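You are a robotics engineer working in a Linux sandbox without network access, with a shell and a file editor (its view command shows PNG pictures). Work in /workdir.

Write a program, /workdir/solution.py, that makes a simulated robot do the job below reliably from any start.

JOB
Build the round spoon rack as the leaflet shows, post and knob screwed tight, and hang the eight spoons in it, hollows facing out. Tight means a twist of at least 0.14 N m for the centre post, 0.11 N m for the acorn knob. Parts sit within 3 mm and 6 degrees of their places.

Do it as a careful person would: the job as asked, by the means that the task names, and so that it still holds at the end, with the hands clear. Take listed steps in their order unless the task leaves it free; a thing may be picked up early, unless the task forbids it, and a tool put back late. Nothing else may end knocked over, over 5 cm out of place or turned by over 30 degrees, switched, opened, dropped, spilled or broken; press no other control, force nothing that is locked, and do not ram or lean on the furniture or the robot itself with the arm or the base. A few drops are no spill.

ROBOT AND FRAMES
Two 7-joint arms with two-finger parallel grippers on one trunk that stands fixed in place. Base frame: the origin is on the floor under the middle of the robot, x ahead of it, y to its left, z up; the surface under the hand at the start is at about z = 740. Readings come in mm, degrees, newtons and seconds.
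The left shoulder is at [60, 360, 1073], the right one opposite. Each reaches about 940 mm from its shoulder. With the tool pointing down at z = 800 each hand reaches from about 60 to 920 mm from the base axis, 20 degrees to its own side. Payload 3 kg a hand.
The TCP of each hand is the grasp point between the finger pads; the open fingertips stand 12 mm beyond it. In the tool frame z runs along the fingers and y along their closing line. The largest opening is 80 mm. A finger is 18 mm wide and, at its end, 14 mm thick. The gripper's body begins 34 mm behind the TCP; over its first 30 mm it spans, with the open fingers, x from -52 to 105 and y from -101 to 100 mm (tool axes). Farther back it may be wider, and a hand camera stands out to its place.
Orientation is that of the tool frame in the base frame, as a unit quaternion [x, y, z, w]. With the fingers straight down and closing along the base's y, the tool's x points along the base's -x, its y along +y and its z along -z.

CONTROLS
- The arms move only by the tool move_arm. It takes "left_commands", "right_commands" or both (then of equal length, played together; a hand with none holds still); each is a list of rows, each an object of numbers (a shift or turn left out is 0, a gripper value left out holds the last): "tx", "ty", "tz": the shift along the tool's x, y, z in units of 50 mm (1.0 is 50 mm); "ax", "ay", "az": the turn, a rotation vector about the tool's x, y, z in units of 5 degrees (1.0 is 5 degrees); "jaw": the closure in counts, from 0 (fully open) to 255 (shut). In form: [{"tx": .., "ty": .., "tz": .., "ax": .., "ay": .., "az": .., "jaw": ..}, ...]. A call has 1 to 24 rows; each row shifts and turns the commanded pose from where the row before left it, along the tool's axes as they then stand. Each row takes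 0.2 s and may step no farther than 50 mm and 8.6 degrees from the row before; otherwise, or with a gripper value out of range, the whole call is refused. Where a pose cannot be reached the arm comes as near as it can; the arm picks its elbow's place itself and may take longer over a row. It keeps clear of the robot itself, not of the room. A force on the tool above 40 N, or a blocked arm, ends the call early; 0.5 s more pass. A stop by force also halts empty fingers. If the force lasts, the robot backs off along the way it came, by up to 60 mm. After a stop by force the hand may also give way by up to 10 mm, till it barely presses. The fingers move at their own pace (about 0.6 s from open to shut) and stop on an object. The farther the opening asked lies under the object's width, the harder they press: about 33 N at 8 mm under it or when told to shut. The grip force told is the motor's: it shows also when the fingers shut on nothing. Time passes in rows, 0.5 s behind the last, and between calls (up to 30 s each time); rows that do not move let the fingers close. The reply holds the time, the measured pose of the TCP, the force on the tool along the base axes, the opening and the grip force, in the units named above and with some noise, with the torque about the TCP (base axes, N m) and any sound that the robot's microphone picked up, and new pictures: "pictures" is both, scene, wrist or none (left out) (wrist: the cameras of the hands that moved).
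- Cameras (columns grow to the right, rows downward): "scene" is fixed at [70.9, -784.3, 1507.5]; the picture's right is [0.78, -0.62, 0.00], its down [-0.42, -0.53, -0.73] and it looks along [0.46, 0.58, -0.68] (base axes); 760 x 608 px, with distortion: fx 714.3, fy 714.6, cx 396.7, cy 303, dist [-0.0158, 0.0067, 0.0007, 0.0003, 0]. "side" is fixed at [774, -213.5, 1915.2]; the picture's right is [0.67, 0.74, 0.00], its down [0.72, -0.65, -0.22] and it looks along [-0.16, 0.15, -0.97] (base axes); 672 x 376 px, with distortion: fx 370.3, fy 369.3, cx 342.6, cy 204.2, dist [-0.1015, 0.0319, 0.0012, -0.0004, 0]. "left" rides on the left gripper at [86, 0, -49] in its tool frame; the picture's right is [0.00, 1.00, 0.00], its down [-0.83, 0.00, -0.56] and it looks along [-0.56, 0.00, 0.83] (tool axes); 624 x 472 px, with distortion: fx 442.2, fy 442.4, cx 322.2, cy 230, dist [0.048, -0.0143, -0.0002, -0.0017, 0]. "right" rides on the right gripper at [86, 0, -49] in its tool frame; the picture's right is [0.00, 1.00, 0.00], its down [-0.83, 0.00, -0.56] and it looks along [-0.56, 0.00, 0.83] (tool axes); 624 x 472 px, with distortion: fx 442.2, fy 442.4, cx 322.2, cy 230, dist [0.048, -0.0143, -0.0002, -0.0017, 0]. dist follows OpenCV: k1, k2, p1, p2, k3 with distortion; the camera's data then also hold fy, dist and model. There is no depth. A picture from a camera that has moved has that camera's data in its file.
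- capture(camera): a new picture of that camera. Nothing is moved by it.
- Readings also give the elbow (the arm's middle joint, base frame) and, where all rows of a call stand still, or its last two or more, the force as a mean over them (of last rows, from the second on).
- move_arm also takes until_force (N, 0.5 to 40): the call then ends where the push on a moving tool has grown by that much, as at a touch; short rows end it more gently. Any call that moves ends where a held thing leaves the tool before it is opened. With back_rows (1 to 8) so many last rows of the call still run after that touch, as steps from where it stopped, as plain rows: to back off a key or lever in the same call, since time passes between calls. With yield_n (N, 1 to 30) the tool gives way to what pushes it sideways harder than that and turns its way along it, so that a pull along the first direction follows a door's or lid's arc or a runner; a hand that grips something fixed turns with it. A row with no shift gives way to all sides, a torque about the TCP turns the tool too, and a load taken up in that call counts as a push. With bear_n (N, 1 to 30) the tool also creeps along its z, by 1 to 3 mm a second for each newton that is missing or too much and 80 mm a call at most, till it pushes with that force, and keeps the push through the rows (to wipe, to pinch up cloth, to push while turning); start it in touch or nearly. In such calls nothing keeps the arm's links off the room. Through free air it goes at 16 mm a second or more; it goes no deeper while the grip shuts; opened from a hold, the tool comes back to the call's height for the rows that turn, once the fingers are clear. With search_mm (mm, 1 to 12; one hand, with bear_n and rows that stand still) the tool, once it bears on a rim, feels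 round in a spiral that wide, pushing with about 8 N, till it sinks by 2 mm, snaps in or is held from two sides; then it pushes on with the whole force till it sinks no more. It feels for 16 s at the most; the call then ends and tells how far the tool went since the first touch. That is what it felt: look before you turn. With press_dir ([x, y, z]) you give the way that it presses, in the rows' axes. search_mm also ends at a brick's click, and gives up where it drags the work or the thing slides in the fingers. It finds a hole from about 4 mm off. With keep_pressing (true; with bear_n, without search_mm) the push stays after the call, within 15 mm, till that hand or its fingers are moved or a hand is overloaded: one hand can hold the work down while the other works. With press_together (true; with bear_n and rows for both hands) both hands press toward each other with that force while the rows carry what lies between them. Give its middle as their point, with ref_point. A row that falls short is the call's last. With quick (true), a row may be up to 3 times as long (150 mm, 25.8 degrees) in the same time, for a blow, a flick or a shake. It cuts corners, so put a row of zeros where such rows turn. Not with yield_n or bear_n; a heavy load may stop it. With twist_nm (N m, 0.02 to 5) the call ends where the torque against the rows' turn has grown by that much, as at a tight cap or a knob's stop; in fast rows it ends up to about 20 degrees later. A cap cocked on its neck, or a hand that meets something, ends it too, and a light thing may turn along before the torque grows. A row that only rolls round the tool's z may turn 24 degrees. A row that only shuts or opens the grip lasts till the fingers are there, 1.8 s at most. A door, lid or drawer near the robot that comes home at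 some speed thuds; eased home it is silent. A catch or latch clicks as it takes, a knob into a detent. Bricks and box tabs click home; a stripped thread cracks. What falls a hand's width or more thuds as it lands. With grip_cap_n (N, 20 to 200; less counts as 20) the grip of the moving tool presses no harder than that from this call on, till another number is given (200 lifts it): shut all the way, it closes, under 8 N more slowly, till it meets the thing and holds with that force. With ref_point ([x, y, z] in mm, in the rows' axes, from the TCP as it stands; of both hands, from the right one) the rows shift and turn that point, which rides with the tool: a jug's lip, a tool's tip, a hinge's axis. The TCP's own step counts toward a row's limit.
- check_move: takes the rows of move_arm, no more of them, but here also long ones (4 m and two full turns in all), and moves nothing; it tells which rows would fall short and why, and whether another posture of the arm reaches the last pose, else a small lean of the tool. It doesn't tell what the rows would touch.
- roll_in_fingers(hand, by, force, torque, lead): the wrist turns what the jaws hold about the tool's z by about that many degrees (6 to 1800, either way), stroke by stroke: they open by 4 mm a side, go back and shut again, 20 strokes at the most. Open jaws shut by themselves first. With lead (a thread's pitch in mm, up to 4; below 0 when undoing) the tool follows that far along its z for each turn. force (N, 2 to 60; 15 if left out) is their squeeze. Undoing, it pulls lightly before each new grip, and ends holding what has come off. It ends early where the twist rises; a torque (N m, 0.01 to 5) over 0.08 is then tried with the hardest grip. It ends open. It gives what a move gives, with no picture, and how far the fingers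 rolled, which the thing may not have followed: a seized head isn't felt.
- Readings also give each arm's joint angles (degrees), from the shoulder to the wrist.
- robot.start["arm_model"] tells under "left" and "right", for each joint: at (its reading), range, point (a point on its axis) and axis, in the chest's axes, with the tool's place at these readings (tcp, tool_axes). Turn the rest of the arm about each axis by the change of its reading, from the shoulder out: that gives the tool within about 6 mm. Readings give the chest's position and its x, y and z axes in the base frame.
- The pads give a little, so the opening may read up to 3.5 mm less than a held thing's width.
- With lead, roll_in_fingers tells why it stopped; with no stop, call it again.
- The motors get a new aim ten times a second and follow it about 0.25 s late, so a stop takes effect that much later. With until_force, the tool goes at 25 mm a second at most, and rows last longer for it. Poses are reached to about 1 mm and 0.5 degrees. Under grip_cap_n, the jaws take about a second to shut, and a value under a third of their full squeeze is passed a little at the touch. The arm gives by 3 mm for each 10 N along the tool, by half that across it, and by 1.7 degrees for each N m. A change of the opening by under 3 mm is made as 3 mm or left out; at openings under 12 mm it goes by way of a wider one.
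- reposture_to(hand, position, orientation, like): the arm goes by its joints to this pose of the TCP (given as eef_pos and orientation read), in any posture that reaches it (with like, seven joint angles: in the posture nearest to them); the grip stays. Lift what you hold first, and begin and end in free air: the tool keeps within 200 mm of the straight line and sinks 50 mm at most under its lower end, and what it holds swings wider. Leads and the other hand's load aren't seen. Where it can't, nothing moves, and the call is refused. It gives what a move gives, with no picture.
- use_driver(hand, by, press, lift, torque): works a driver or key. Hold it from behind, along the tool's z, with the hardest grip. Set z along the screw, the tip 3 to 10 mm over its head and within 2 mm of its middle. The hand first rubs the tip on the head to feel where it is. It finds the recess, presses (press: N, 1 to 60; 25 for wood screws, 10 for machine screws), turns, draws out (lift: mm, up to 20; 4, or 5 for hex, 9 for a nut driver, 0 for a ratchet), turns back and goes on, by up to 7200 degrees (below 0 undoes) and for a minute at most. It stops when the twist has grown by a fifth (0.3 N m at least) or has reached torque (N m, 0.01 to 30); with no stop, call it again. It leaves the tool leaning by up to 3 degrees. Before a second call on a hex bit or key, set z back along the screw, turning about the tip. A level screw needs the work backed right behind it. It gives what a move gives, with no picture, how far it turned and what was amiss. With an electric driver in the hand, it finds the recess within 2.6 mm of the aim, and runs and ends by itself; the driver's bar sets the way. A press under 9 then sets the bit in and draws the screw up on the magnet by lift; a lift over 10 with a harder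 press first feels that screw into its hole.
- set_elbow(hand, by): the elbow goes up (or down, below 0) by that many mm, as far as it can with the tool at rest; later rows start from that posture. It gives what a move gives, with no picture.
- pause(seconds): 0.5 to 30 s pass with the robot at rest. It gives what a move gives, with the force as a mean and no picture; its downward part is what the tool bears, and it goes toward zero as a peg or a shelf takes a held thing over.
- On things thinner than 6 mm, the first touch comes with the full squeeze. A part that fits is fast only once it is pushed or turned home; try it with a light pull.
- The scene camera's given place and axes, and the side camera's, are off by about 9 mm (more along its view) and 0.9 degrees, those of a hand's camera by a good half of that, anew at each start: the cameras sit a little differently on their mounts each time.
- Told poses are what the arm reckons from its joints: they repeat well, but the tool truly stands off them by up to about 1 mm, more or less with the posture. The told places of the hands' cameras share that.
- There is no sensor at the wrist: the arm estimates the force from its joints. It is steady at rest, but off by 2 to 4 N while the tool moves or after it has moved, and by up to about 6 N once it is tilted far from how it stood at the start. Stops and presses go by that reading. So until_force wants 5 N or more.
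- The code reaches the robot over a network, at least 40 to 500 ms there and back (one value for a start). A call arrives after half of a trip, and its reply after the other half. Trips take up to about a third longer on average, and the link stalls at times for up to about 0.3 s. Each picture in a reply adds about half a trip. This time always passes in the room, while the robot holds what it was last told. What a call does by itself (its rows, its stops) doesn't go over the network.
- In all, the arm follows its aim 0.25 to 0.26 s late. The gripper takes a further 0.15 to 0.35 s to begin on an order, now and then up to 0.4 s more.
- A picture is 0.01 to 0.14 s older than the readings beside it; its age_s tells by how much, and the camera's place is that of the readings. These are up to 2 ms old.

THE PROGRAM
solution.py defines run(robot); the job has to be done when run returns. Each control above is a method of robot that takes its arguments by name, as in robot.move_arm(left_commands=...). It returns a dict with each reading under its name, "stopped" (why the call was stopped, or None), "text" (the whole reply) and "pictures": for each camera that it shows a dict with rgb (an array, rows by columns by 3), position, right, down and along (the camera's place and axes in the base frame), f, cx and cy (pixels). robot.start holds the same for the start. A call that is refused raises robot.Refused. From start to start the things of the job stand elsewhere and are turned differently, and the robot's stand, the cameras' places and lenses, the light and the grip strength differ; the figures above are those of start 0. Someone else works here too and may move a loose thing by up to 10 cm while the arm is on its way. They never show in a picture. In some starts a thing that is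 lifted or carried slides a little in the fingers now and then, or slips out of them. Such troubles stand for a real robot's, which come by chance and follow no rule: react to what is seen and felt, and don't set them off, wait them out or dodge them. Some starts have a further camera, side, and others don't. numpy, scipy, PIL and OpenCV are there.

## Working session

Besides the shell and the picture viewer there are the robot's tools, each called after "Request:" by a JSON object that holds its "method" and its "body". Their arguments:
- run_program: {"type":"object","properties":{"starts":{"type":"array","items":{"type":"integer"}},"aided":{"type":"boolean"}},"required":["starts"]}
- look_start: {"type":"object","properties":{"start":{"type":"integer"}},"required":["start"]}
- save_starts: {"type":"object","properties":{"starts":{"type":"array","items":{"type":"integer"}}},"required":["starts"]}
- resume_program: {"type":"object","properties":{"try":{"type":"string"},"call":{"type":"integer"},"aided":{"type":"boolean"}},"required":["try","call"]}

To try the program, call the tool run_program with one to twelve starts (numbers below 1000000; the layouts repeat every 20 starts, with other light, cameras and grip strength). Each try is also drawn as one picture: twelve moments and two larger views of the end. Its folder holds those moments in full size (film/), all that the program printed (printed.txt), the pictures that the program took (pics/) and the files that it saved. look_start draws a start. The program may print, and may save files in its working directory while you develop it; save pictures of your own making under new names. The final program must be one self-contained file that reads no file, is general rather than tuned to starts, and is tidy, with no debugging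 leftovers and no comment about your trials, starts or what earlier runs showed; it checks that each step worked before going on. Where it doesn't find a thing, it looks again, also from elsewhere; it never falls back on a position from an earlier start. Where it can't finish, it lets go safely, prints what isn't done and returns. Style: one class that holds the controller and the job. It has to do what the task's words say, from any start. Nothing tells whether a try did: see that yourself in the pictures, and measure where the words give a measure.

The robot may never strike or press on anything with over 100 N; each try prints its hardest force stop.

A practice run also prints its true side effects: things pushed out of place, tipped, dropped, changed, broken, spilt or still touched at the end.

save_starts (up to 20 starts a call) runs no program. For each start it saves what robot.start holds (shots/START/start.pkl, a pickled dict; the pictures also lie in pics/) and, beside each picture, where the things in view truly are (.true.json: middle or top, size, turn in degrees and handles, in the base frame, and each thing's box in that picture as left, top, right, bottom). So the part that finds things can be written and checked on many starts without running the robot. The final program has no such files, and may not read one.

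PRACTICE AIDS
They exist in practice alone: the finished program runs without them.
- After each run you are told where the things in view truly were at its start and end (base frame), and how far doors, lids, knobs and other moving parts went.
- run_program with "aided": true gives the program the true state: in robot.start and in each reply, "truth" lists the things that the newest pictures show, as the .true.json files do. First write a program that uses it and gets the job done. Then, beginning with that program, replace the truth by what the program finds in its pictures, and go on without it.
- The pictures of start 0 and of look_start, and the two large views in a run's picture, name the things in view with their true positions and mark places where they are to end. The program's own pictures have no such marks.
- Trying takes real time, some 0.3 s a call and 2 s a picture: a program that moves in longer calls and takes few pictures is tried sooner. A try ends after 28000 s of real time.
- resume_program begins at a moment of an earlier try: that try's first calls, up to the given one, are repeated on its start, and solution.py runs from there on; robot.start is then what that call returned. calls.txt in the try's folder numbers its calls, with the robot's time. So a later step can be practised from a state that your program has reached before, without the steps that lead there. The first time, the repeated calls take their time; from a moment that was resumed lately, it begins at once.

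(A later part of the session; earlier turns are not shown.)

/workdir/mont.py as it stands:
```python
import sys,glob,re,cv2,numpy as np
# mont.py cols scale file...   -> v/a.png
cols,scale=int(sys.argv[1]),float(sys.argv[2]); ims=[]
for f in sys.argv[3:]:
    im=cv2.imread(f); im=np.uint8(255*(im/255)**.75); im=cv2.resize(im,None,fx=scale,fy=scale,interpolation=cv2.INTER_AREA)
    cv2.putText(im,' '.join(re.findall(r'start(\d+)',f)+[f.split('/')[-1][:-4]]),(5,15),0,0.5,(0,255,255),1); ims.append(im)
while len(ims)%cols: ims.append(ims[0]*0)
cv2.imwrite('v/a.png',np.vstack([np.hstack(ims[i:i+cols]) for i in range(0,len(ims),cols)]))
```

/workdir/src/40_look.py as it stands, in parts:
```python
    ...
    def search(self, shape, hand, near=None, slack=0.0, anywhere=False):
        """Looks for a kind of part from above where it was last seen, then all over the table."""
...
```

View /workdir/v/a.png

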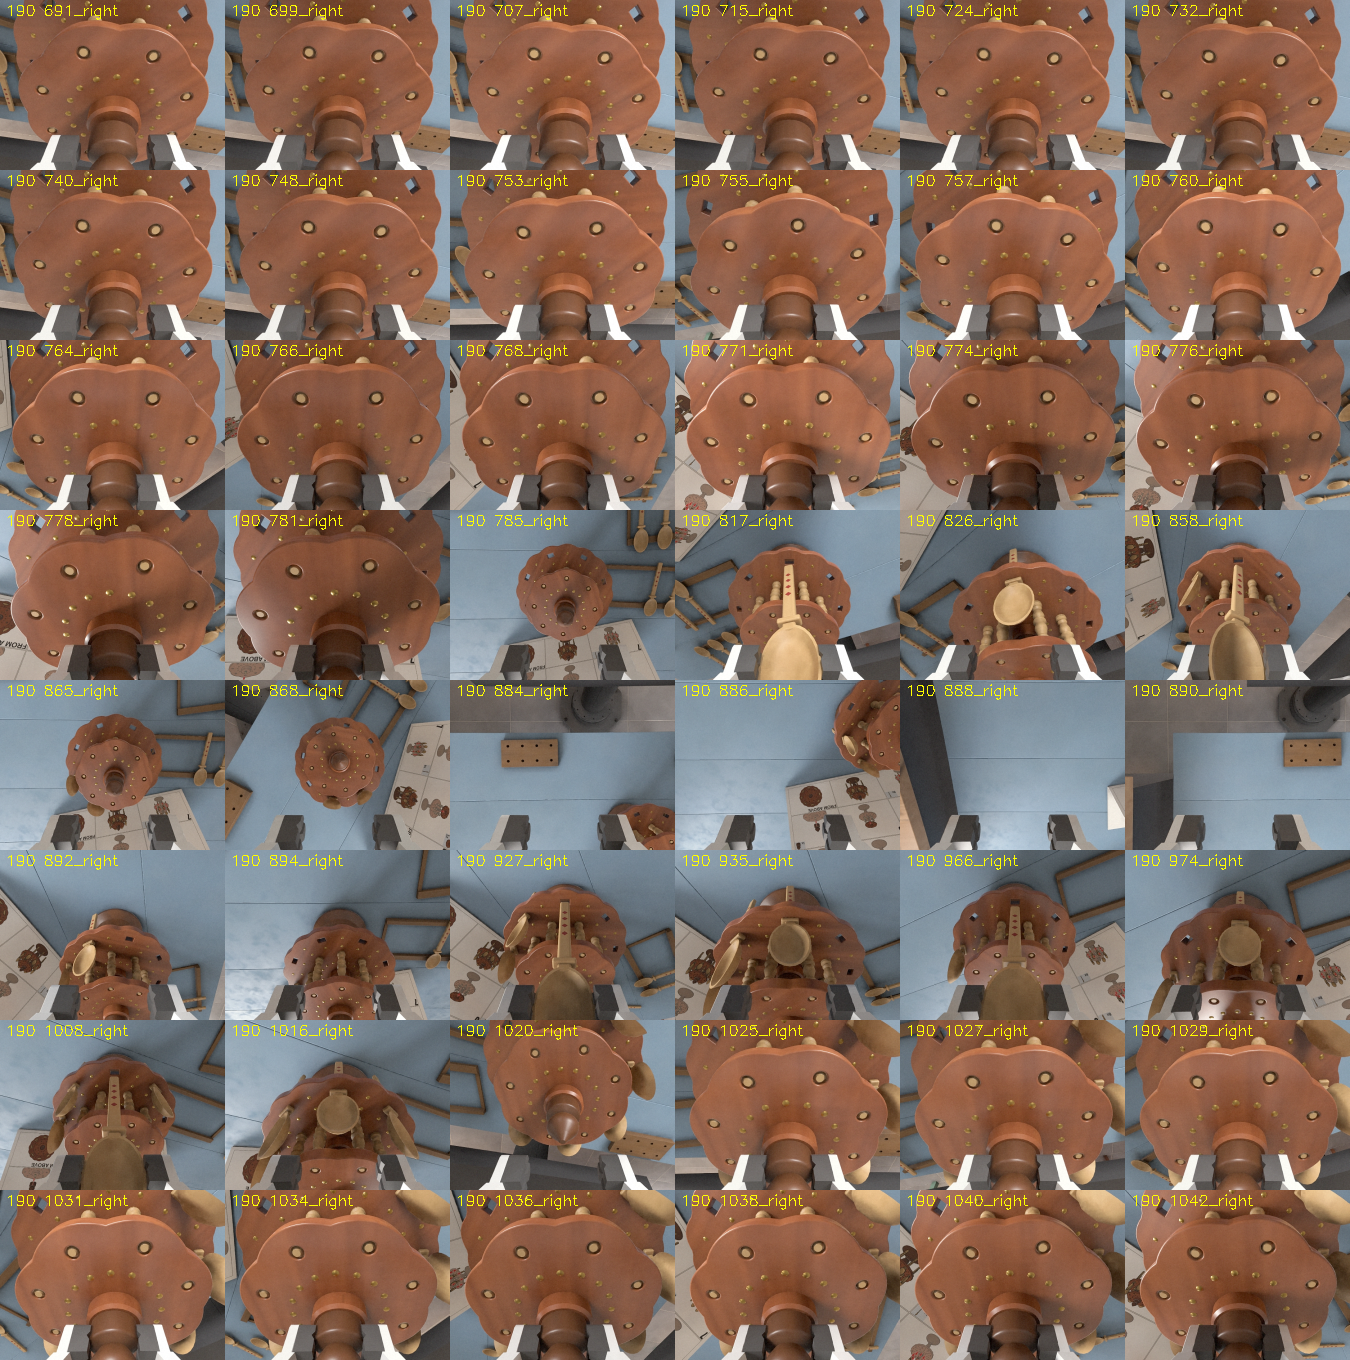

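```bash
cd /workdir && python3 mont.py 2 1 $(for n in 817 826 858 868; do echo runs/054_start190/pics/${n}_right.png; done); sed -n '815,827p;857,866p' runs/054_start190/calls.txt | tr '\n' ';'; cat runs/054_start190/pics/817_right.json; echo; cat runs/054_start190/pics/826_right.json; echo; grep -h ' hung ' runs/053_*/log.txt | awk '{$1="";print}' | head -100 | cut -c1-70 | paste - - 
```

```text
815 1289.6 s capture;816 1292.2 s reposture_to;817 1292.3 s capture;818 1293.9 s reposture_to;819 1294.1 s capture;820 1297.9 s reposture_to;821 1298.0 s capture;822 1300.4 s reposture_to;823 1302.0 s reposture_to;824 1304.9 s reposture_to;825 1305.0 s capture;826 1306.7 s reposture_to;827 1306.8 s capture;857 1371.8 s move_arm;858 1373.2 s move_arm;859 1374.9 s move_arm;860 1376.1 s move_arm;861 1377.6 s move_arm;862 1379.9 s reposture_to;863 1382.1 s reposture_to;864 1385.0 s reposture_to;865 1387.1 s reposture_to;866 1389.9 s move_arm;{"position": [766.4, -89.1, 1077.6], "right": [-0.4394, -0.8983, -0.0026], "down": [-0.743, 0.3618, 0.563], "along": [-0.5048, 0.2493, -0.8264], "f": 442.2, "cx": 322.2, "cy": 230.0, "fy": 442.4, "dist": [0.048, -0.0143, -0.0002, -0.0017, 0], "model": "radial", "age_s": 0.072}
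{"position": [760.1, -100.0, 1020.5], "right": [-0.5888, -0.8082, 0.0159], "down": [-0.6577, 0.4905, 0.5718], "along": [-0.4699, 0.3262, -0.8203], "f": 442.2, "cx": 322.2, "cy": 230.0, "fy": 442.4, "dist": [0.048, -0.0143, -0.0002, -0.0017, 0], "model": "radial", "age_s": 0.079}
 hung 0.77 ([-0.9, -0.8, -0.9],<x-0.3 z[0.5, 0.1, 57.3]>)	 hung 0.76 ([-1.8, -0.8, -0.8],<x0.2 z[0.6, 0.1, 57.3]>)
 hung 0.79 ([-1.1, -0.8, -0.8],<x0.7 z[0.5, 0.2, 57.3]>)	 hung 0.79 ([-0.5, -0.2, -1.0],<x1.4 z[0.4, 0.2, 57.3]>)
 hung 0.79 ([-1.0, 0.2, -0.9],<x0.7 z[0.4, 0.2, 57.3]>)	 hung 0.78 ([-1.5, -1.8, -0.7],<x0.2 z[0.5, 0.1, 57.3]>)
 hung 0.80 ([-0.7, 0.1, -0.7],<x0.7 z[0.6, 0.1, 57.3]>)	 hung 0.81 ([-0.9, -1.2, -0.6],<x0.4 z[0.5, 0.2, 57.3]>)
 hung 0.76 ([-0.9, 0.3, -0.4],<x0.3 z[0.2, -0.2, 57.3]>)	 hung 0.79 ([-0.7, -0.1, -0.5],<x1.3 z[0.3, -0.3, 57.3]>)
 hung 0.78 ([-0.1, 0.1, -0.3],<x0.9 z[0.3, -0.1, 57.3]>)	 hung 0.77 ([-0.1, 0.8, -0.1],<x1.5 z[0.2, -0.2, 57.3]>)
 hung 0.74 ([-0.7, -1.0, -0.5],<x1.0 z[0.3, -0.3, 57.3]>)	 hung 0.79 ([-0.9, 0.3, -0.1],<x1.1 z[0.1, -0.1, 57.3]>)
 hung 0.77 ([0.1, 1.5, -0.4],<x0.6 z[0.3, -0.2, 57.3]>)	 hung 0.80 ([0.2, -0.3, -0.2],<x-0.0 z[0.4, -0.1, 57.3]>)
 hung 0.79 ([-1.1, -0.5, -0.0],<x-0.4 z[0.5, 0.2, 57.3]>)	 hung 0.77 ([-0.2, -0.5, -0.5],<x0.3 z[0.5, 0.3, 57.3]>)
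 hung 0.74 ([-1.5, -1.1, -0.2],<x0.0 z[0.5, 0.3, 57.3]>)	 hung 0.78 ([-0.9, -0.7, -0.5],<x0.3 z[0.4, 0.4, 57.3]>)
 hung 0.76 ([-1.0, -0.9, -0.3],<x-0.9 z[0.4, 0.3, 57.3]>)	 hung 0.79 ([-0.8, 0.1, -0.3],<x-0.1 z[0.5, 0.3, 57.3]>)
 hung 0.77 ([-1.2, -0.8, -0.4],<x0.1 z[0.4, 0.3, 57.3]>)	 hung 0.80 ([-0.5, -1.5, -0.2],<x0.2 z[0.3, 0.4, 57.3]>)
 hung 0.77 ([-1.8, -1.3, -2.7],<x-0.8 z[0.7, 0.3, 57.3]>)	 hung 0.76 ([-1.1, -0.6, -1.9],<x-0.3 z[0.6, 0.3, 57.3]>)
 hung 0.74 ([-1.2, -2.2, -2.5],<x-0.4 z[0.5, 0.3, 57.3]>)	 hung 0.78 ([-1.4, -0.1, -2.3],<x0.1 z[0.5, 0.2, 57.3]>)
 hung 0.77 ([-1.9, -0.4, -2.2],<x-0.3 z[0.7, 0.4, 57.3]>)	 hung 0.76 ([-0.9, -1.3, -2.3],<x0.0 z[0.5, 0.3, 57.3]>)
 hung 0.79 ([-1.6, -0.9, -2.4],<x-0.3 z[0.5, 0.3, 57.3]>)	 hung 0.79 ([-2.1, 0.4, -2.3],<x-0.1 z[0.8, 0.3, 57.3]>)
 hung 0.76 ([0.1, -0.5, -0.6],<x0.3 z[0.1, 0.1, 57.3]>)	 hung 0.78 ([-0.7, -0.5, -0.1],<x-0.9 z[0.2, 0.0, 57.3]>)
 hung 0.79 ([-0.0, -0.3, -0.1],<x0.2 z[0.1, 0.1, 57.3]>)	 hung 0.78 ([-0.5, 0.5, 0.1],<x0.0 z[0.1, 0.2, 57.3]>)
 hung 0.78 ([-0.6, -0.7, 0.3],<x0.4 z[0.1, 0.1, 57.3]>)	 hung 0.78 ([-0.8, -1.2, -0.0],<x0.3 z[0.2, 0.1, 57.3]>)
 hung 0.76 ([-1.0, -1.0, -0.2],<x0.0 z[0.2, 0.1, 57.3]>)	 hung 0.76 ([-0.8, -0.2, 0.3],<x0.8 z[0.4, 0.1, 57.3]>)
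 hung 0.74 ([-1.0, -0.1, -1.3],<x-0.7 z[0.1, -0.1, 57.3]>)	 hung 0.77 ([-1.0, -0.2, -1.0],<x-1.8 z[0.2, -0.3, 57.3]>)
 hung 0.78 ([-0.2, 0.3, -1.1],<x-0.2 z[0.0, -0.2, 57.3]>)	 hung 0.78 ([-0.9, -0.2, -1.1],<x-0.1 z[0.3, -0.0, 57.3]>)
 hung 0.78 ([-0.7, 0.6, -1.1],<x0.0 z[0.2, -0.1, 57.3]>)	 hung 0.79 ([-1.0, -0.4, -1.3],<x-0.5 z[0.2, -0.2, 57.3]>)
 hung 0.76 ([-0.8, -0.8, -0.7],<x-0.7 z[0.2, -0.2, 57.3]>)	 hung 0.78 ([-0.5, 0.7, -1.2],<x-1.7 z[0.2, -0.2, 57.3]>)
 hung 0.71 ([-1.0, 0.3, -0.8],<x0.0 z[0.0, 0.1, 57.3]>)	 hung 0.77 ([-1.1, -0.9, -0.7],<x-0.5 z[0.1, 0.2, 57.3]>)
 hung 0.77 ([-0.7, -0.4, -0.7],<x0.0 z[0.0, 0.3, 57.3]>)	 hung 0.75 ([-1.0, 0.0, -1.1],<x-0.0 z[-0.1, 0.3, 57.3]>)
 hung 0.79 ([-1.1, 0.0, -1.0],<x-0.2 z[0.3, 0.3, 57.3]>)	 hung 0.77 ([-1.2, -0.4, -0.5],<x-0.3 z[0.2, 0.1, 57.3]>)
 hung 0.78 ([-0.9, -0.5, -0.7],<x-0.6 z[0.2, 0.2, 57.3]>)	 hung 0.74 ([-0.4, -1.0, -0.9],<x0.2 z[-0.0, 0.2, 57.3]>)
 hung 0.73 ([-1.2, -1.7, -0.5],<x0.7 z[0.3, 0.4, 57.3]>)	 hung 0.74 ([-0.0, -0.7, -0.5],<x0.2 z[0.1, 0.3, 57.3]>)
 hung 0.80 ([0.2, -1.0, -0.4],<x-0.1 z[0.2, 0.3, 57.3]>)	 hung 0.80 ([-0.2, 1.3, -0.3],<x0.6 z[0.2, 0.3, 57.3]>)
 hung 0.79 ([-0.2, -0.1, -0.3],<x0.7 z[0.2, 0.3, 57.3]>)	 hung 0.78 ([-0.6, -1.0, -0.6],<x0.5 z[0.3, 0.4, 57.3]>)
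 hung 0.79 ([-0.6, -1.1, -0.2],<x-0.4 z[0.2, 0.3, 57.3]>)	 hung 0.80 ([-0.9, -0.4, -0.3],<x0.2 z[0.3, 0.3, 57.3]>)
 hung 0.75 ([-0.7, -0.7, -0.4],<x1.0 z[0.4, 0.4, 57.3]>)	 hung 0.77 ([-0.7, -1.5, -0.3],<x-1.1 z[0.3, 0.2, 57.3]>)
 hung 0.79 ([-0.9, -0.8, -0.1],<x-0.8 z[0.3, 0.3, 57.3]>)	 hung 0.79 ([-0.9, -1.0, -0.3],<x1.4 z[0.3, 0.2, 57.3]>)
 hung 0.82 ([-0.1, -0.4, 0.2],<x-0.1 z[0.2, 0.2, 57.3]>)	 hung 0.77 ([-0.7, -0.6, -0.2],<x-0.1 z[0.4, 0.3, 57.3]>)
 hung 0.77 ([-0.8, 0.1, -0.1],<x-0.0 z[0.3, 0.3, 57.3]>)	 hung 0.81 ([-0.4, -1.0, 0.0],<x-0.3 z[0.2, 0.2, 57.3]>)
 hung 0.77 ([-0.7, 0.5, -1.5],<x-1.1 z[0.1, 0.0, 57.3]>)	 hung 0.76 ([-1.4, -0.6, -1.2],<x-0.7 z[0.1, 0.1, 57.3]>)
 hung 0.79 ([-0.3, -1.1, -0.9],<x-0.5 z[0.1, 0.1, 57.3]>)	 hung 0.75 ([-0.9, 0.2, -1.3],<x-1.1 z[0.1, 0.1, 57.3]>)
 hung 0.80 ([-0.5, -0.4, -1.7],<x-0.7 z[0.1, 0.0, 57.3]>)	 hung 0.81 ([0.1, -1.1, -1.4],<x-0.4 z[0.1, 0.0, 57.3]>)
 hung 0.75 ([-0.6, 0.3, -1.2],<x-0.4 z[0.2, 0.1, 57.3]>)	 hung 0.80 ([-0.7, -0.1, -0.9],<x0.1 z[0.1, 0.2, 57.3]>)
 hung 0.77 ([-1.5, 0.3, -1.6],<x0.4 z[0.3, 0.1, 57.3]>)	 hung 0.78 ([-0.8, -0.6, -1.4],<x-3.6 z[0.3, -0.1, 57.3]>)
 hung 0.77 ([-0.0, -0.2, -1.3],<x-0.1 z[0.2, -0.0, 57.3]>)	 hung 0.79 ([-1.2, 0.7, -1.2],<x0.4 z[0.2, 0.0, 57.3]>)
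 hung 0.78 ([-1.1, -0.8, -1.4],<x0.3 z[0.3, 0.1, 57.3]>)	 hung 0.78 ([-1.4, -0.0, -1.2],<x0.4 z[0.3, 0.1, 57.3]>)
 hung 0.76 ([-0.8, -0.9, -1.4],<x1.0 z[0.1, 0.1, 57.3]>)	 hung 0.80 ([-1.2, 0.7, -0.6],<x0.6 z[0.3, 0.0, 57.3]>)
 hung 0.78 ([-0.3, -0.0, -1.1],<x-0.7 z[0.1, -0.1, 57.3]>)	 hung 0.78 ([-1.1, 0.3, -0.9],<x-0.8 z[0.3, -0.1, 57.3]>)
 hung 0.75 ([0.4, -0.1, -1.0],<x-0.8 z[-0.2, -0.0, 57.3]>)	 hung 0.81 ([-0.3, -0.0, -1.0],<x-0.0 z[0.3, 0.0, 57.3]>)
 hung 0.80 ([-0.9, -0.4, -1.0],<x-1.1 z[0.2, -0.0, 57.3]>)	 hung 0.78 ([-0.2, 0.6, -1.0],<x-1.2 z[0.2, -0.1, 57.3]>)
 hung 0.75 ([-1.5, -0.7, -1.0],<x1.0 z[0.2, 0.0, 57.3]>)	 hung 0.81 ([-1.2, 0.2, -0.8],<x-0.0 z[0.3, -0.0, 57.3]>)
```

View /workdir/v/a.png

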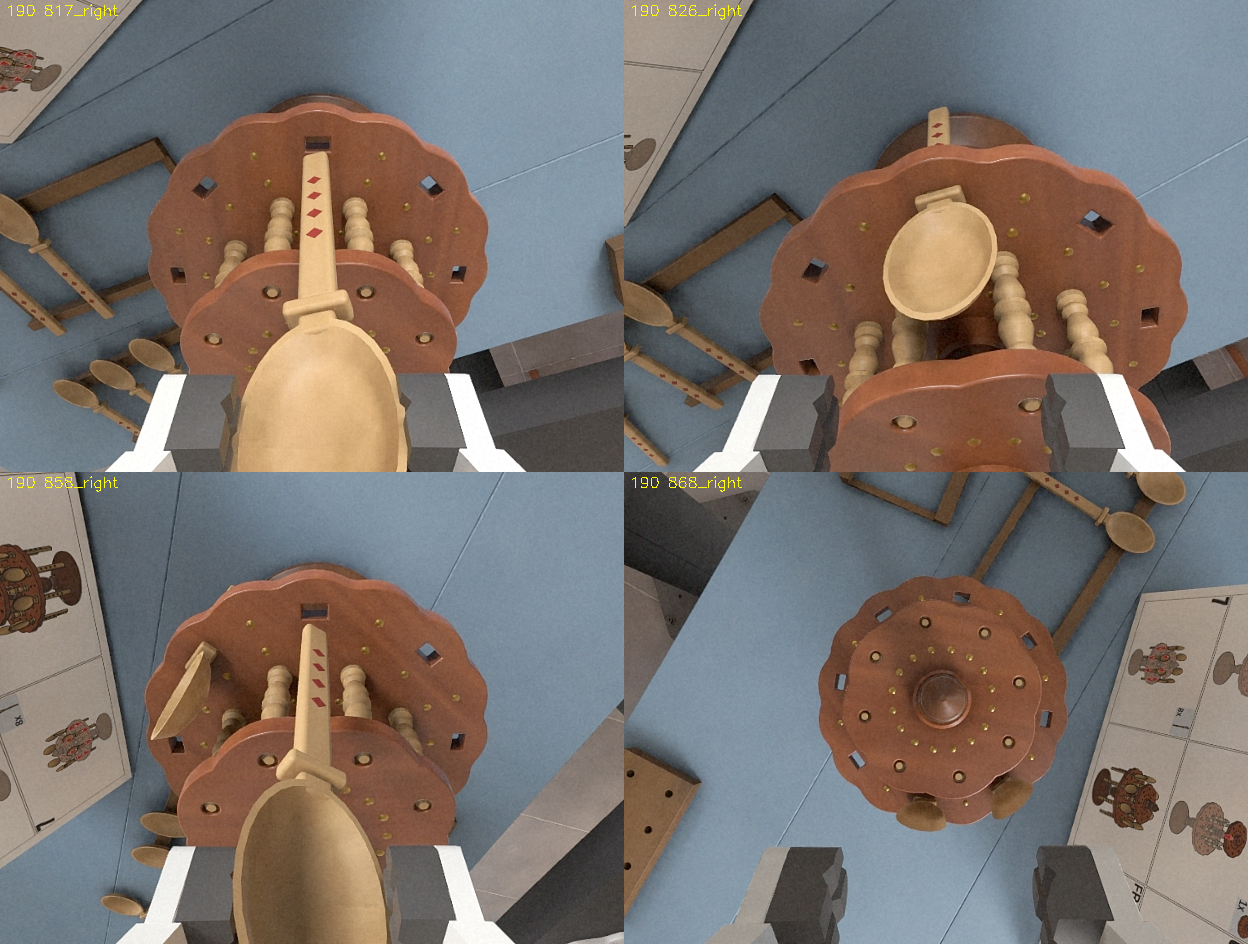

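```bash
cd /workdir && python3 - <<'E'
import re,glob
for f in sorted(glob.glob('runs/0[45][283]_*/log.txt')+glob.glob('runs/038*/log.txt')):
    L=open(f).read().split('\n'); out=[]
    for i,l in enumerate(L):
        if '> insert' in l and ' 92.00 ' in l:
            t=float(re.search(r'<x(-?[\d.]+)',l).group(1))
            for k in range(i-1,i-4,-1):
                if '< see_load' in L[k]:
                    s=float(re.search(r'<x(-?[\d.]+)',L[k]).group(1)); out.append(round((s-t+180)%360-180)); break
    if out: print(f.split('/')[1],out)
E
sed -n 150,402p src/20_vision.py
```

```text
038_start54 [0, 0, 0, -1, 0, 0, 0, 0]
038_start55 [-1, 1, 2, -1, 0, -1, 1, -1]
038_start57 [4, 0, -1, 5, 1, 9, 6, 0, -3]
038_start59 [1, 0, 0, 1, 0, 0, 1, 0]
038_start61 [1, 0, 0, -1, 0, 0, 0, 0]
038_start62 [-1, 0, 0, 0, -1, 2, 0, 0]
038_start66 [3, 2, 10, -1, 11, 3, 2, 4]
038_start67 [0, -7, 1, 0, 0, 1, 0, 1]
038_start69 [-3, -1, 0, 0, -8, 1, 0, 1]
048_start121 [1, 1, 1, 1, 1, 1, 1, 0]
048_start122 [-2, 1, 0, 0, 0, 1, -4, 0]
048_start123 [0, 0, -2, 0, 0, 6, 0, 2]
048_start124 [0, 1, 1, 0, 0, 0, -1, 6]
048_start125 [0, 0, 0, 0, 0, 0, -1, 0]
048_start126 [0, -1, 1, -1, -1, 0, 0, 0]
048_start127 [2, -2, 1, 0, 1, 1, 1, 1]
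048_start128 [2, 1, 1, 0, 1, 3, -2, 1, 1, 0]
048_start130 [0, 0, 0, -1, 0, 0, 0, 0]
048_start138 [-1, -1, 0, 0, -1, 0, -1, 0]
052_start146 [0, 0, 0, 0, 0, -1, 0, 0]
052_start147 [0, -3, 0, 0, 0, 0, 1, -1]
052_start148 [1, -5, 1, 3, 8, 1, 7, 1, 1, 0]
052_start149 [2, -1, 1, 2, 2, 2, 2, 1]
052_start150 [0, 1, 0, 0, 0, 0, 1, 0]
052_start151 [-1, 0, 1, -1, 0, 11, -1, -1]
052_start152 [1, 0, 0, 5, 1, 0, 0, 0]
052_start153 [1, 7, 1, 0, 2, -1, 3, 2, 10, 0, 0, 0, 3, 5, 1, 8, 6, 8, 5, 8, 7, 8, 8, 8, 8, 7, -1, 0, 1, 0, 0, 1, 2, 0, 0, 1, -1, 0, 1, 1]
052_start154 [-2, -1, -1, -1, -2, -1, -2, -1]
052_start155 [1, 0, 0, 0, 0, 1, 0, 1, 0, -1, 1, 0, 0, -6, 1, 0, 0, 1, 0, 0, -1, 0, 0]
052_start156 [0, 0, 1, -2, 0, -1, 0, 0]
052_start157 [0, 0, 1, 0, 1, 1, 0, -1, -4, -6, -5, -7, 0, 6, 5, 5, 4, 4, 3, 3, 1, 0, 0, 0, -1, -1, 2, 1, 0, 0, 3, 4, 3, 0, -2, 0, 0, 0, 0, 0, 0, 3, 0, 1, 0, 0, 1, 2, 1, 1, 2, 1, 0, -1, -1, 1, -1, -1, 5, 3]
053_start158 [0, 0, 0, -1, -1, -1, 0, 0]
053_start159 [0, -1, -1, -1, 0, 1, -1, 1]
053_start160 [0, 0, -1, -1, 1, 1, 0, -1]
053_start161 [0, 1, 0, 1, 0, 0, 0, 0]
053_start162 [-1, 0, 0, 0, -1, -1, 0, -1]
053_start163 [0, -3, 0, -1, 0, 1, 1, -6]
053_start164 [-1, 0, 0, -1, 0, 0, 0, 0]
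053_start165 [-1, 0, 0, -1, -2, -1, 0, 0]
053_start169 [3, 0, 0, 7, 1, 0, 0, 0]
053_start173 [0, 0, -1, 1, 1, 1, 0, -1]
053_start175 [0, -10, 1, 0, 0, 1, -1, 1]
053_start177 [0, 0, 1, 0, 1, 2, 3, 0]
    """Pixels of the spots that look like a mark at so many pixels a mm."""
    sign, radius = mark[0], mark[1] * scale
    colour = cv2.GaussianBlur(view.colour, (0, 0), max(0.4, radius / 5))
    hue = sign * (colour @ np.float32([1, -2, 1])) / cv2.GaussianBlur(colour.mean(2), (0, 0), 2 * radius)
    lift = cv2.morphologyEx(hue, cv2.MORPH_TOPHAT, disc(1.7 * radius + 1))
    peak = cv2.dilate(lift, disc(2 * radius))
    mask = ndimage.binary_fill_holes((lift > 0.45 * peak) & (peak > 0.2))
    _, _, stats, centres = cv2.connectedComponentsWithStats(np.uint8(mask))
    wide, high, area = stats[:, 2:].T
    fitting = (area > 0.6 * radius ** 2) & (area < 9 * radius ** 2) & (area > 0.42 * wide * high)
    return centres[fitting & in_sight(view, centres, 1.3 * radius)]


def nail_pattern(shape, view, height, near, within):
    """The level pose of a wheel that most of the nails in a view agree on, or None."""
    level = shape.marks[shape.marks[:, 2] == shape.marks[0, 2]]
    top = np.r_[near[:2], height + level[0, 2]]
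    seen = on_level(view, spots(view, shape.mark, pixels_per_mm(view, top)), top[2])[:, :2]
    best = 5, None
    for heading in np.arange(0, 45, 1.5):
        votes = (seen[:, None] - (level @ turn(Z, heading).T)[:, :2]).reshape(-1, 2)
        votes = votes[length(votes - near[:2]) < within]
        if len(votes):
            backing = cKDTree(votes).query_ball_point(votes, 2.2, return_length=True)
            if backing.max() > best[0]:
                best = backing.max(), (np.r_[votes[backing.argmax()], height], turn(Z, heading))
    return best[1]


def mark_ties(shape, pose, view, gate):
    """Marks of the part, and the pixels of spots within the gate (mm) of where they should show."""
    points = placed(shape.marks, pose)
    pixels, scale = project(view, points), pixels_per_mm(view, points)
    shown = in_sight(view, pixels, 4) & ((view.position - points) @ pose[1][:, 2 if shape.mark is NAIL else 0] > 0)
    seen = spots(view, shape.mark, np.median(scale[shown])) if shown.any() else []
    if not len(seen):
        return np.zeros((0, 3)), np.zeros((0, 2))
    gaps = cdist(pixels, seen)
    tied = shown & (gaps.min(1) < gate * scale + 0.5) & (gaps.argmin(0)[gaps.argmin(1)] == np.arange(len(pixels)))
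    return shape.marks[tied], seen[gaps.argmin(1)[tied]]


def outline(shape, pose, view):
    """Points of the part that lie on its outline in a view, with their pixels and outward normals."""
    found, walls = [], []
    for piece in shape.pieces:
        pixels = project(view, placed(piece, pose))
        order = cv2.convexHull(np.float32(pixels), returnPoints=False)[:, 0]
        sides = np.roll(pixels[order], -1, 0) - pixels[order]
        normals = sides[:, ::-1] * [1, -1] / (length(sides)[:, None] + 1e-9)
        walls.append((normals, (normals * pixels[order]).sum(1)))
        ends = np.r_[0, np.cumsum(length(sides))]
        side, share = np.divmod(np.interp(np.arange(1, min(ends[-1], 6000), 3), ends, np.arange(len(ends))), 1)
        side, share = side.astype(int), share[:, None]
        found.append(np.c_[piece[order[side]] * (1 - share) + piece[np.roll(order, -1)[side]] * share, normals[side]])
    points, normals = np.hsplit(np.concatenate(found), [3])
    pixels = project(view, placed(points, pose))
    keep = in_sight(view, pixels, 5)
    for wall, offset in walls:
        keep &= ((pixels + normals) @ wall.T > offset).any(1)
    return points[keep], pixels[keep], normals[keep]


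def edge_ties(shape, pose, view, gate):
    """Outline points with their normals and the pixel of the part's edge within the gate (mm) of each."""
    points, pixels, normals = outline(shape, pose, view)
    if not len(points):
        return points, normals, pixels, np.zeros(0)
    reach = max(2.5, gate * np.median(pixels_per_mm(view, placed(points, pose))))
    steps = np.arange(-reach - 2, reach + 2.1, 0.5)
    across = pixels[:, None] + normals[:, None] * steps[:, None]
    colour, shade = sample(view.colour, across), sample(view.shades[shape.shade], across)
    if shape.shade == "wood":
        shade = (shade + sample(view.shades["solid"], across)) / 2
    change = (colour[:, 5:-3] - colour[:, 3:-5]) / colour.mean((1, 2), keepdims=True)
    change = length(change - 0.7 * change.mean(2, keepdims=True))
    # A spindle may stand before its block, which has nearly the same shade.
    beyond = (2 if shape is SPINDLE else 1.2) - shade[:, 8:]
    likely = change * (0.2 + shade[:, :-8]) * beyond / (1 + (steps[4:-4] / reach) ** 2)
    best = steps[4:-4][likely.argmax(1)]
    weight = (change * (np.abs(steps[4:-4] - best[:, None]) < 1.6)) ** 2 + 1e-12
    offset = (weight * steps[4:-4]).sum(1) / weight.sum(1)
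    return points, normals, pixels + normals * offset[:, None], ramp(likely.max(1), 0.01, 0.05)


def adjust(misses, change, scale, trust=1.0):
    """Robust least squares for unknowns that are each expected within about 1 of zero."""
    for _ in range(4):
        miss = misses(change)
        gain = (np.array([misses(change + step) for step in 1e-3 * np.eye(len(change))]) - miss) * 1e3
        weighed = gain * trust / (1 + (miss / scale) ** 2)
        change = change - np.linalg.solve(weighed @ gain.T + 0.2 * np.eye(len(change)), weighed @ miss + 0.2 * change)
    return change


def nudged(pose, change, frame):
    """The pose after a shift along the frame's axes and a turn about them."""
    swing = turn(frame[1] @ change[3:], 1)
    return frame[0] + frame[1] @ change[:3] + swing @ (pose[0] - frame[0]), swing @ pose[1]


def fit(shape, pose, views, play, frame=None, gate=4.0):
    """Moves a pose till the part's marks and outline lie on those in the views.

    play tells how far it may be off, as shifts and turns in the frame. Gives the pose, the number
    of marks that were met and the share of the outline that was.
    """
    def misses(change):
        at = nudged(pose, change * play, frame)
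        return np.concatenate(
            [(project(view, placed(points, at)) - pixels).ravel() for view, points, pixels in marks] +
            [((project(view, placed(points, at)) - pixels) * normals).sum(1)
             for view, points, normals, pixels, _ in lines])

    frame, change = frame or (placed(shape.middle, pose), np.eye(3)), np.zeros(6)
    for width in (gate, gate / 2, min(gate / 2, 1.5), 1.0):
        now = nudged(pose, change * play, frame)
        marks = [(view, *mark_ties(shape, now, view, width)) for view in views]
        lines = [(view, *edge_ties(shape, now, view, width)) for view in views if shape.mark is not NAIL]
        count = 2 * sum(len(tie[1]) for tie in marks)
        sure = np.concatenate([line[4] for line in lines] + [[]])
        scale = np.mean([pixels_per_mm(view, placed(shape.middle, now)) for view in views])
        trust = np.r_[np.ones(count), sure * 25 * len(views) / (len(sure) + 50)]
        change = adjust(misses, change, 0.5 + 0.25 * width * scale, trust)
    miss = np.abs(misses(change))
    return Record(pose=nudged(pose, change * play, frame), marks=(length(miss[:count].reshape(-1, 2)) < 2).sum(),
                  outline=(sure * (miss[count:] < 0.8 + 0.3 * scale)).sum() / (len(sure) + 5))


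def worth(match):
    return match.outline + match.marks / 10


def convincing(shape, match, nails=6):
    """Whether a fit shows the part; pale parts on the table are easily taken for each other."""
    if shape.mark is NAIL:
        return match.marks >= nails
    raised = is_upright(match.pose) and match.pose[0][2] > TABLE + 3
    return match.outline > (0.45 if shape.shade != "pale" else 0.55 if raised else 0.68 if shape is SPOON else 0.75)


def hole_darkness(shape, pose, view):
    """How much less red a wheel is at the places of its holes than between them."""
    spokes = ring(50, 16, 22.5)[:, None] + ring(1.5, 6) + shape.marks[0, 2] * Z
    red = sample(view.colour[..., 0], project(view, placed(spokes, pose))).mean(1)
    return 1 - np.median(red[::2]) / np.median(red[1::2])


def match_lying(shape, pose, view, slack):
    """Fits a spoon or spindle in each way in which it may rest, or else freely, as one that lies across things."""
    def judged(guess, play, rank):
        match = fit(shape, guess, [view], play, gate=5)
        match.worth = worth(match) - 0.2 * (close and shape is SPOON and guess[1][2, 0] > 0) - rank / 25
        return match

    along, matches = 0.64 * shape.height, []
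    point = placed(along * Z, pose)
    close = pixels_per_mm(view, point) > 1.5
    for rank, (height, axes) in enumerate(bed for bed in BEDS[shape.name] if abs(bed[0] - point[2]) < 70):
        axes = turn(Z, bearing(pose)) @ axes
        level = height + along * axes[2, 2]
        place = np.r_[point[:2], level] if close else on_level(view, project(view, point), level)[0]
        matches.append(judged((place - along * axes[:, 2], axes), [6, 6, slack, slack / 4, slack / 4, 5],
                              rank * (1 if close else 3)))
    best = max(matches, key=lambda match: match.worth)
    if 0.3 < best.outline < (0.8 if close else 0.75):
        matches += [judged(guess, [6, 6, 8, 5, 5, 5], 4) for guess in (best.pose, pose)]
    return max(matches, key=lambda match: match.worth)


def match_on_table(shape, pose, view, slack=0.0):
    """Fits a part that rests on the table near a pose; slack is how far the camera may be off."""
    if shape.name in BEDS and not is_upright(pose):
        return match_lying(shape, pose, view, slack)
    if shape.mark is NAIL:
        pose = nail_pattern(shape, view, pose[0][2], pose[0], 25) or pose
        matches = [fit(shape, (pose[0], pose[1] @ turn(Z, half)), [view], [3, 3, slack, 0, 0, 3]) for half in (0, 22.5)]
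        return max(matches, key=lambda match: match.marks + 3 * hole_darkness(shape, match.pose, view))
    return fit(shape, pose, [view], [6, 6, slack, 0, 0, 10 * (shape is BLOCK or not is_upright(pose))], gate=6)


def match_tilted(shape, pose, view, pivot, nudges, play):
    """The best fit of an upright part from guesses (rise, tilt about a place on its axis)."""
    frame = placed(pivot * Z, pose), np.eye(3)
    return max((fit(shape, nudged(pose, np.r_[rise * Z, tilt], frame), [view], play, frame, gate=5)
                for rise, tilt in nudges), key=worth)


def match_nearby(shape, pose, view):
    """The best fit of a part that may be some mm off the pose.

    A spindle may also lean in its hole, and a wheel lie with its rim on something.
    """
    matches = []
    for shift in np.r_[[0 * Z], ring(8, 6)]:
        matches.append(match_on_table(shape, (pose[0] + shift, pose[1]), view))
        if shape.mark is NAIL or worth(matches[-1]) > 0.75 + len(shape.marks) / 10:
            break
    best = tilted = max(matches, key=worth)
    if shape is SPINDLE and is_upright(pose) and best.outline < 0.65:
        tilted = match_tilted(shape, pose, view, 20, product([2], ring(12, 8)), [4, 4, 1.5, 5, 5, 0])
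    elif shape.mark is NAIL and best.marks < len(shape.marks) / 3 + 8:
        nudges = [(rise, tilt) for rise in (6, 14) for tilt in ring(np.degrees(rise / shape.radius), 8)]
        tilted = match_tilted(shape, pose, view, 12, nudges, [4, 4, 5, 3, 3, 3])
    return tilted if worth(tilted) > max(worth(best) + 0.25, 0.75) else best


def match_in_views(shape, pose, views, slack):
    """Fits a part in the view that has it nearest to its middle, or in the next if that goes badly."""
    def off_middle(view):
        return np.abs(2 * project(view, axis) / view.colour.shape[1::-1] - 1).max() + 2 * screened(view, axis).mean()

    axis, matches = placed(np.linspace(0 * Z, shape.height * Z, 5), pose), []
    for view in sorted(views, key=off_middle)[:2]:
        matches.append(match_on_table(shape, pose, view, slack))
        if matches[-1].outline > 0.85 or matches[-1].marks > 20:
            break
    return max(matches, key=worth)


def recognise(shape, poses, views, slack=0.0):
    """Of guessed poses on the table, those that the views bear out, made exact, best first."""
    found = []
    for match in sorted((match_in_views(shape, pose, views, slack) for pose in poses), key=worth, reverse=True):
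        gaps = [length(placed(shape.middle, match.pose) - placed(shape.middle, other)) for other in found]
        if convincing(shape, match) and min(gaps, default=np.inf) > 1.6 * shape.radius:
            found.append(match.pose)
    return found


def alike(shape, pose, other):
    """A wheel's pose turned by whole steps till it is most like the other."""
    steps = np.round(heading_of((pose[1].T @ other[1])[:, 0]) / 45) if shape.mark is NAIL else 0
    return pose[0], pose[1] @ turn(Z, 45 * steps)


def calibrate(shape, poses, sightings, play):
    """The camera's mount from pictures of marks. A sighting is a view and the poses as they seem in it."""
    ties = [(view.picture, number, *mark_ties(shape, pose, view, 1.5))
            for view, seeming in sightings for number, pose in enumerate(seeming) if pose]
    plays = np.array([[5, 5, 12, 1, 1, 1]] + [play] * len(poses))

    def misses(change):
        mount, *nudges = change.reshape(-1, 6) * plays
        moved = [nudged(pose, nudge, (placed(shape.middle, pose), np.eye(3))) for pose, nudge in zip(poses, nudges)]
        return np.concatenate([(project(place_camera(picture, mount), placed(points, moved[number])) - pixels).ravel()
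                               for picture, number, points, pixels in ties] + [[0]])

    change = np.zeros(plays.size)
    for scale in (30, 4, 1):
        change = adjust(misses, change, scale)
    miss = np.abs(misses(change))
    return Record(mount=change[:6] * plays[0], met=(miss < 1.5).sum() // 2, share=(miss < 1.5).mean())
```

```bash
cd /workdir && cat src/x_dev.py src/x3.py src/x7.py src/x8.py mk.sh; sed -n 1,60p bench.py; ls runs/053_start158/ck*
```

```text
# ================================================================ dev harness
import pickle, functools, os, time as _time, traceback as _tb
np.set_printoptions(precision=1, suppress=True, linewidth=250)
_LOG = open('log.txt', 'w', buffering=1)
_S = Record(wall={}, t0=_time.time(), calls=0, depth=0, pics=0, b=None, drop=0, seen=None, plan=None)
def _fmt(v):
    if isinstance(v, Record):
        if hasattr(v, 'pieces'): return v.name
        if hasattr(v, 'picture'): return 'view%s' % v.picture.get('n', '')
        return '{' + ' '.join(f'{k}={_fmt(x)}' for k, x in vars(v).items()) + '}'
    if isinstance(v, np.ndarray):
        if v.shape == (3, 3):
            return f'<x{heading_of(v[:,0]):.1f} z{np.round(v[:,2]*57.3,1).tolist()}>'
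        return str(np.round(v, 2 if v.size == 6 else 1).tolist()) if v.size < 10 else f'arr{v.shape}'
    if isinstance(v, (list, tuple)): return '(' + ','.join(_fmt(x) for x in v[:8]) + ('..' if len(v) > 8 else '') + ')'
    if isinstance(v, (float, np.floating)): return f'{v:.2f}'
    if callable(v): return v.__name__
    return str(v)
def log(*a): _LOG.write(f'{_S.calls:4d} ' + ' ' * _S.depth + ' '.join(_fmt(x) for x in a) + '\n')
class _Robot:
    def __init__(s, r): s.r = r; s.start = r.start; s.Refused = r.Refused
    def __getattr__(s, n):
        def call(**k):
            t0 = _time.time()
            if _S.drop and (o := _inject(s, n, k)): return o
            try: out = getattr(s.r, n)(**k)
            except s.Refused as e: log('REFUSED', n, str(e)[:150]); raise
            _S.calls += 1; _S.wall[n] = _S.wall.get(n, 0) + _time.time() - t0
            if n == 'capture':
                _S.pics += 1; p = out['pictures'][k['camera']]; p['n'] = _S.calls
                pickle.dump((k['camera'], {**p, 'rgb': cv2.imencode('.jpg', p['rgb'], [1, 97, cv2.IMWRITE_JPEG_SAMPLING_FACTOR, cv2.IMWRITE_JPEG_SAMPLING_FACTOR_444])[1]}, _S.b.mount[k['camera']] if k['camera'] in HANDS else 0, _S.b.table.get(k['camera'])), open(f'p{_S.calls}.pkl', 'wb'))
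                if 'truth' in out: pickle.dump(out['truth'], open(f'truth{_S.calls}.pkl', 'wb'))
                return out
            h = k.get('hand') or ('left' if 'left_commands' in k else 'right')
            snd = [l for l in out['text'].split('\n') if 'sound' in l or 'hear' in l]
            o = {a: b for a, b in k.items() if a not in ('hand', 'position', 'orientation', 'like') and 'commands' not in a}
            _LOG.write(f"{_S.calls:4d} " + ' ' * _S.depth + f". {n[:4]} {h[0]} {out[h+'_eef_pos']} F{out[h+'_contact_force']} Tz{out[h+'_wrist_torque'][2]} w{out[h+'_width']} q{np.round(out[h+'_joint angles']).astype(int).tolist()} t{out['time']} {o or ''} {'STOP '+out['stopped'][:110] if out['stopped'] else ''} {snd or ''}\n")
            return out
        return call
def _wrap(f, name, method=True):
    @functools.wraps(f)
    def g(*a, **k):
        args = a[1:] if method else a
        if method and name in CHECKPOINTS:
            st = {n: v for n, v in vars(a[0]).items() if n not in ('robot', 'now', 'arm')}
            st['built'] = [(s.name, p) for s, p in st['built']]
            st['held'] = {h: v and {**vars(v), 'shape': v.shape.name} for h, v in st['held'].items()}
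            pickle.dump(st, open(f'ck{_S.calls}.pkl', 'wb'))
            log('wall', round(_time.time() - _S.t0), 'cpu', round(_time.process_time()), {a: round(b) for a, b in _S.wall.items()})
        if method: log('>', name, *args, *[f'{n}={_fmt(v)}' for n, v in k.items()])
        _S.depth += 1
        try: out = f(*a, **k)
        except Trouble as e: _S.depth -= 1; log('!', name, type(e).__name__, e); raise
        _S.depth -= 1
        if out is not None: log('<', name, *([] if method else args[:1]), '=', out)
        return out
    return g
CHECKPOINTS = ('attempt',)
_QUIET = 'holds room_at note_seats obstruction rack_handle mounted open_seats near_slots steps_left roll see_rack twist spot loose_parts hemmed_in empty_hands grips tool_for takes table_edge free_spots pose posture width force send move keep_aim check_hold shift jaws solids carried clearance rate route travel picture look read_views reach park aim_camera sweep __init__'.split()
for _n, _f in list(vars(RackBuilder).items()):
    if callable(_f) and _n not in _QUIET: setattr(RackBuilder, _n, _wrap(_f, _n))
for _n in ('calibrate',): globals()[_n] = _wrap(globals()[_n], _n, False)
def builder(robot, resume=None):
    b = _S.b = RackBuilder(_Robot(robot))
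    if resume:
        st = pickle.load(open(f'/workdir/runs/{resume[0]}/ck{resume[1]}.pkl', 'rb')); K = {s.name: s for s in KINDS}
        st['built'] = [(K[n], p) for n, p in st['built']]
        st['held'] = {h: v and Record(**{**v, 'shape': K[v['shape']]}) for h, v in st['held'].items()}
        vars(b).update(st); _S.calls = resume[1]
    return b
def steps(b, n):
    for _ in range(n):
        if b.steps_left(): b.attempt(b.steps_left()[0][1])
    b.attempt(lambda: None)

def _inject(s, n, k):
    b = _S.b; h = k.get('hand') or ('left' if 'left_commands' in k else 'right'); held = b.held[h]
    if not held or n not in ('reposture_to', 'move_arm'): return
    if held is not _S.seen and not (b.held[LEFT] and b.held[RIGHT]):
        _S.seen = held; p = _S.drop * (0.4 if held.shape.mark is NAIL else 0.6 if held.shape is not SPINDLE else 1)
        _S.plan = _S.rng.choice(['lift', 'travel', 'travel', 'travel', 'travel']) if _S.rng.random() < p else None; _S.n = 0
    _S.n += 1
    if not (_S.plan == 'travel' and n == 'reposture_to' or _S.plan == 'lift' and _S.n == 2 and h + '_commands' in k and not b.held[OTHER[h]]): return
    plan, _S.plan, keep, _S.drop = _S.plan, None, _S.drop, 0
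    way = Z
    if plan == 'travel':
        f = _S.rng.uniform(0.05, 0.75); q = b.posture(h) + np.outer([f, f + 0.05], np.array(k['like']) - b.posture(h))
        ps, ax = tool_poses(b.arm[h], q); way = unit(ps[1] - ps[0])
        try: b.now = s.reposture_to(hand=h, position=ps[0].tolist(), orientation=Rotation.from_matrix(ax[0]).as_quat().tolist(), like=q[0].tolist())
        except s.Refused: pass
    rows = rows_of([np.r_[way @ b.pose(h)[1] * 14, 0 * Z]] * 3); rows[0]['jaw'] = 255 * (1 - (held.width + 14) / 80)
    s.move_arm(**{h + '_commands': rows}); out = s.move_arm(**{h + '_commands': [{'jaw': 255}]})
    log('DROP', held.shape.name, h, plan, out[h + '_eef_pos']); _S.drop = keep
    return {**out, 'stopped': 'the held thing left the tool'}
def run(robot):
    builder(robot).do_job()
def run(robot):
    _S.drop = 0.2; _S.rng = np.random.default_rng(int(abs(robot.start['right_eef_pos'][0]) * 10 + robot.start['pictures']['right']['rgb'].sum() % 1000))
    builder(robot).do_job()
def run(robot):
    t = robot.start['time']
    b = builder(robot, ('048_start129', 462) if t > 400 else ('048_start120', 76))
    for h in b.held.values():
        if h: h.bumped = False
    steps(b, 3 if t > 400 else 2)
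#!/bin/sh
cd /workdir/src; cat [0-9]*.py "$@" > ../solution.py; cd ..; python3 -m py_compile solution.py
exec(open('tools.py').read()); exec(open('off.py').read()); exec(open('hov.py').read()); exec(open('lay.py').read())
RUNS=sorted(os.path.basename(d) for d in glob.glob('runs/03[568]_*'))
def truth(run):
    i=int(run.split('start')[1])%20; T=layout(i)
    return built_state(i).loose['spoon'],[np.r_[t['centre'][:2],746] for t in T if 'spindle' in t['name']]
def stock(run):
    b=offline(run,cks(run)[1]); vs=survey_views(run,b); b.take_stock(vs); return b,vs
def sweeps(run):
    out=[]; cur=None
    ps=pns(run)
    for l in open(f'/workdir/runs/{run}/log.txt'):
        m=re.match(r'\s*(\d+)\s+> take_stock \(view(\d+)',l)
        if m: out.append([p for p in ps if int(m[2])<=p<=int(m[1])][:11])
    return out
def state(run,call): return offline(run,max(c for c in cks(run) if c<=call),call)
def mosaic(run,ns,c=(520,-50),r=(330,700),S=0.7,z=750):
    b=offline(run,cks(run)[-1]); vs=[]; rack=offline(run,max(k for k in cks(run) if k<=ns[0])).rack
    for n in ns:
        cam,p,mount,table=pickle.load(open(f'/workdir/runs/{run}/p{n}.pkl','rb')); p['rgb']=cv2.imdecode(p['rgb'],1)
        v=read_view(p,b.mount[cam],b.table[cam],rack); v.shades={k:np.float32(p['rgb'][:v.colour.shape[0],:,i]) for i,k in enumerate('rgb')}; vs.append(v)
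    m=level_maps(vs,level_grid(c,z,r,1/S))
    im=np.dstack([m[k] for k in 'rgb'])[::-1,::-1]; return np.uint8(255*(im/255)**.7)
def views_of(run,ns,b):
    out=[]
    for n in ns:
        cam,p,mount,table=pickle.load(open(f'/workdir/runs/{run}/p{n}.pkl','rb')); p['rgb']=cv2.imdecode(p['rgb'],1); p['n']=n
        out.append(read_view(p,b.mount[cam],b.table[cam],b.rack))
    return out
def ppose(s):
    m=re.search(r'\((\[.*?\]),<x(\S+) z(\[.*?\])>',s); p=np.array(eval(m[1])); z=unit(np.array(eval(m[3]))); x=toward(float(m[2])); x=unit(np.cross(np.cross(z,x),z)); return p,np.array([x,np.cross(z,x),z]).T
runs/053_start158/ck0.pkl
runs/053_start158/ck1014.pkl
runs/053_start158/ck172.pkl
runs/053_start158/ck199.pkl
runs/053_start158/ck269.pkl
runs/053_start158/ck292.pkl
runs/053_start158/ck316.pkl
runs/053_start158/ck343.pkl
runs/053_start158/ck367.pkl
runs/053_start158/ck392.pkl
runs/053_start158/ck417.pkl
runs/053_start158/ck440.pkl
runs/053_start158/ck464.pkl
runs/053_start158/ck47.pkl
runs/053_start158/ck549.pkl
runs/053_start158/ck577.pkl
runs/053_start158/ck671.pkl
runs/053_start158/ck711.pkl
runs/053_start158/ck752.pkl
runs/053_start158/ck791.pkl
runs/053_start158/ck829.pkl
runs/053_start158/ck866.pkl
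runs/053_start158/ck900.pkl
runs/053_start158/ck937.pkl
runs/053_start158/ck976.pkl
```

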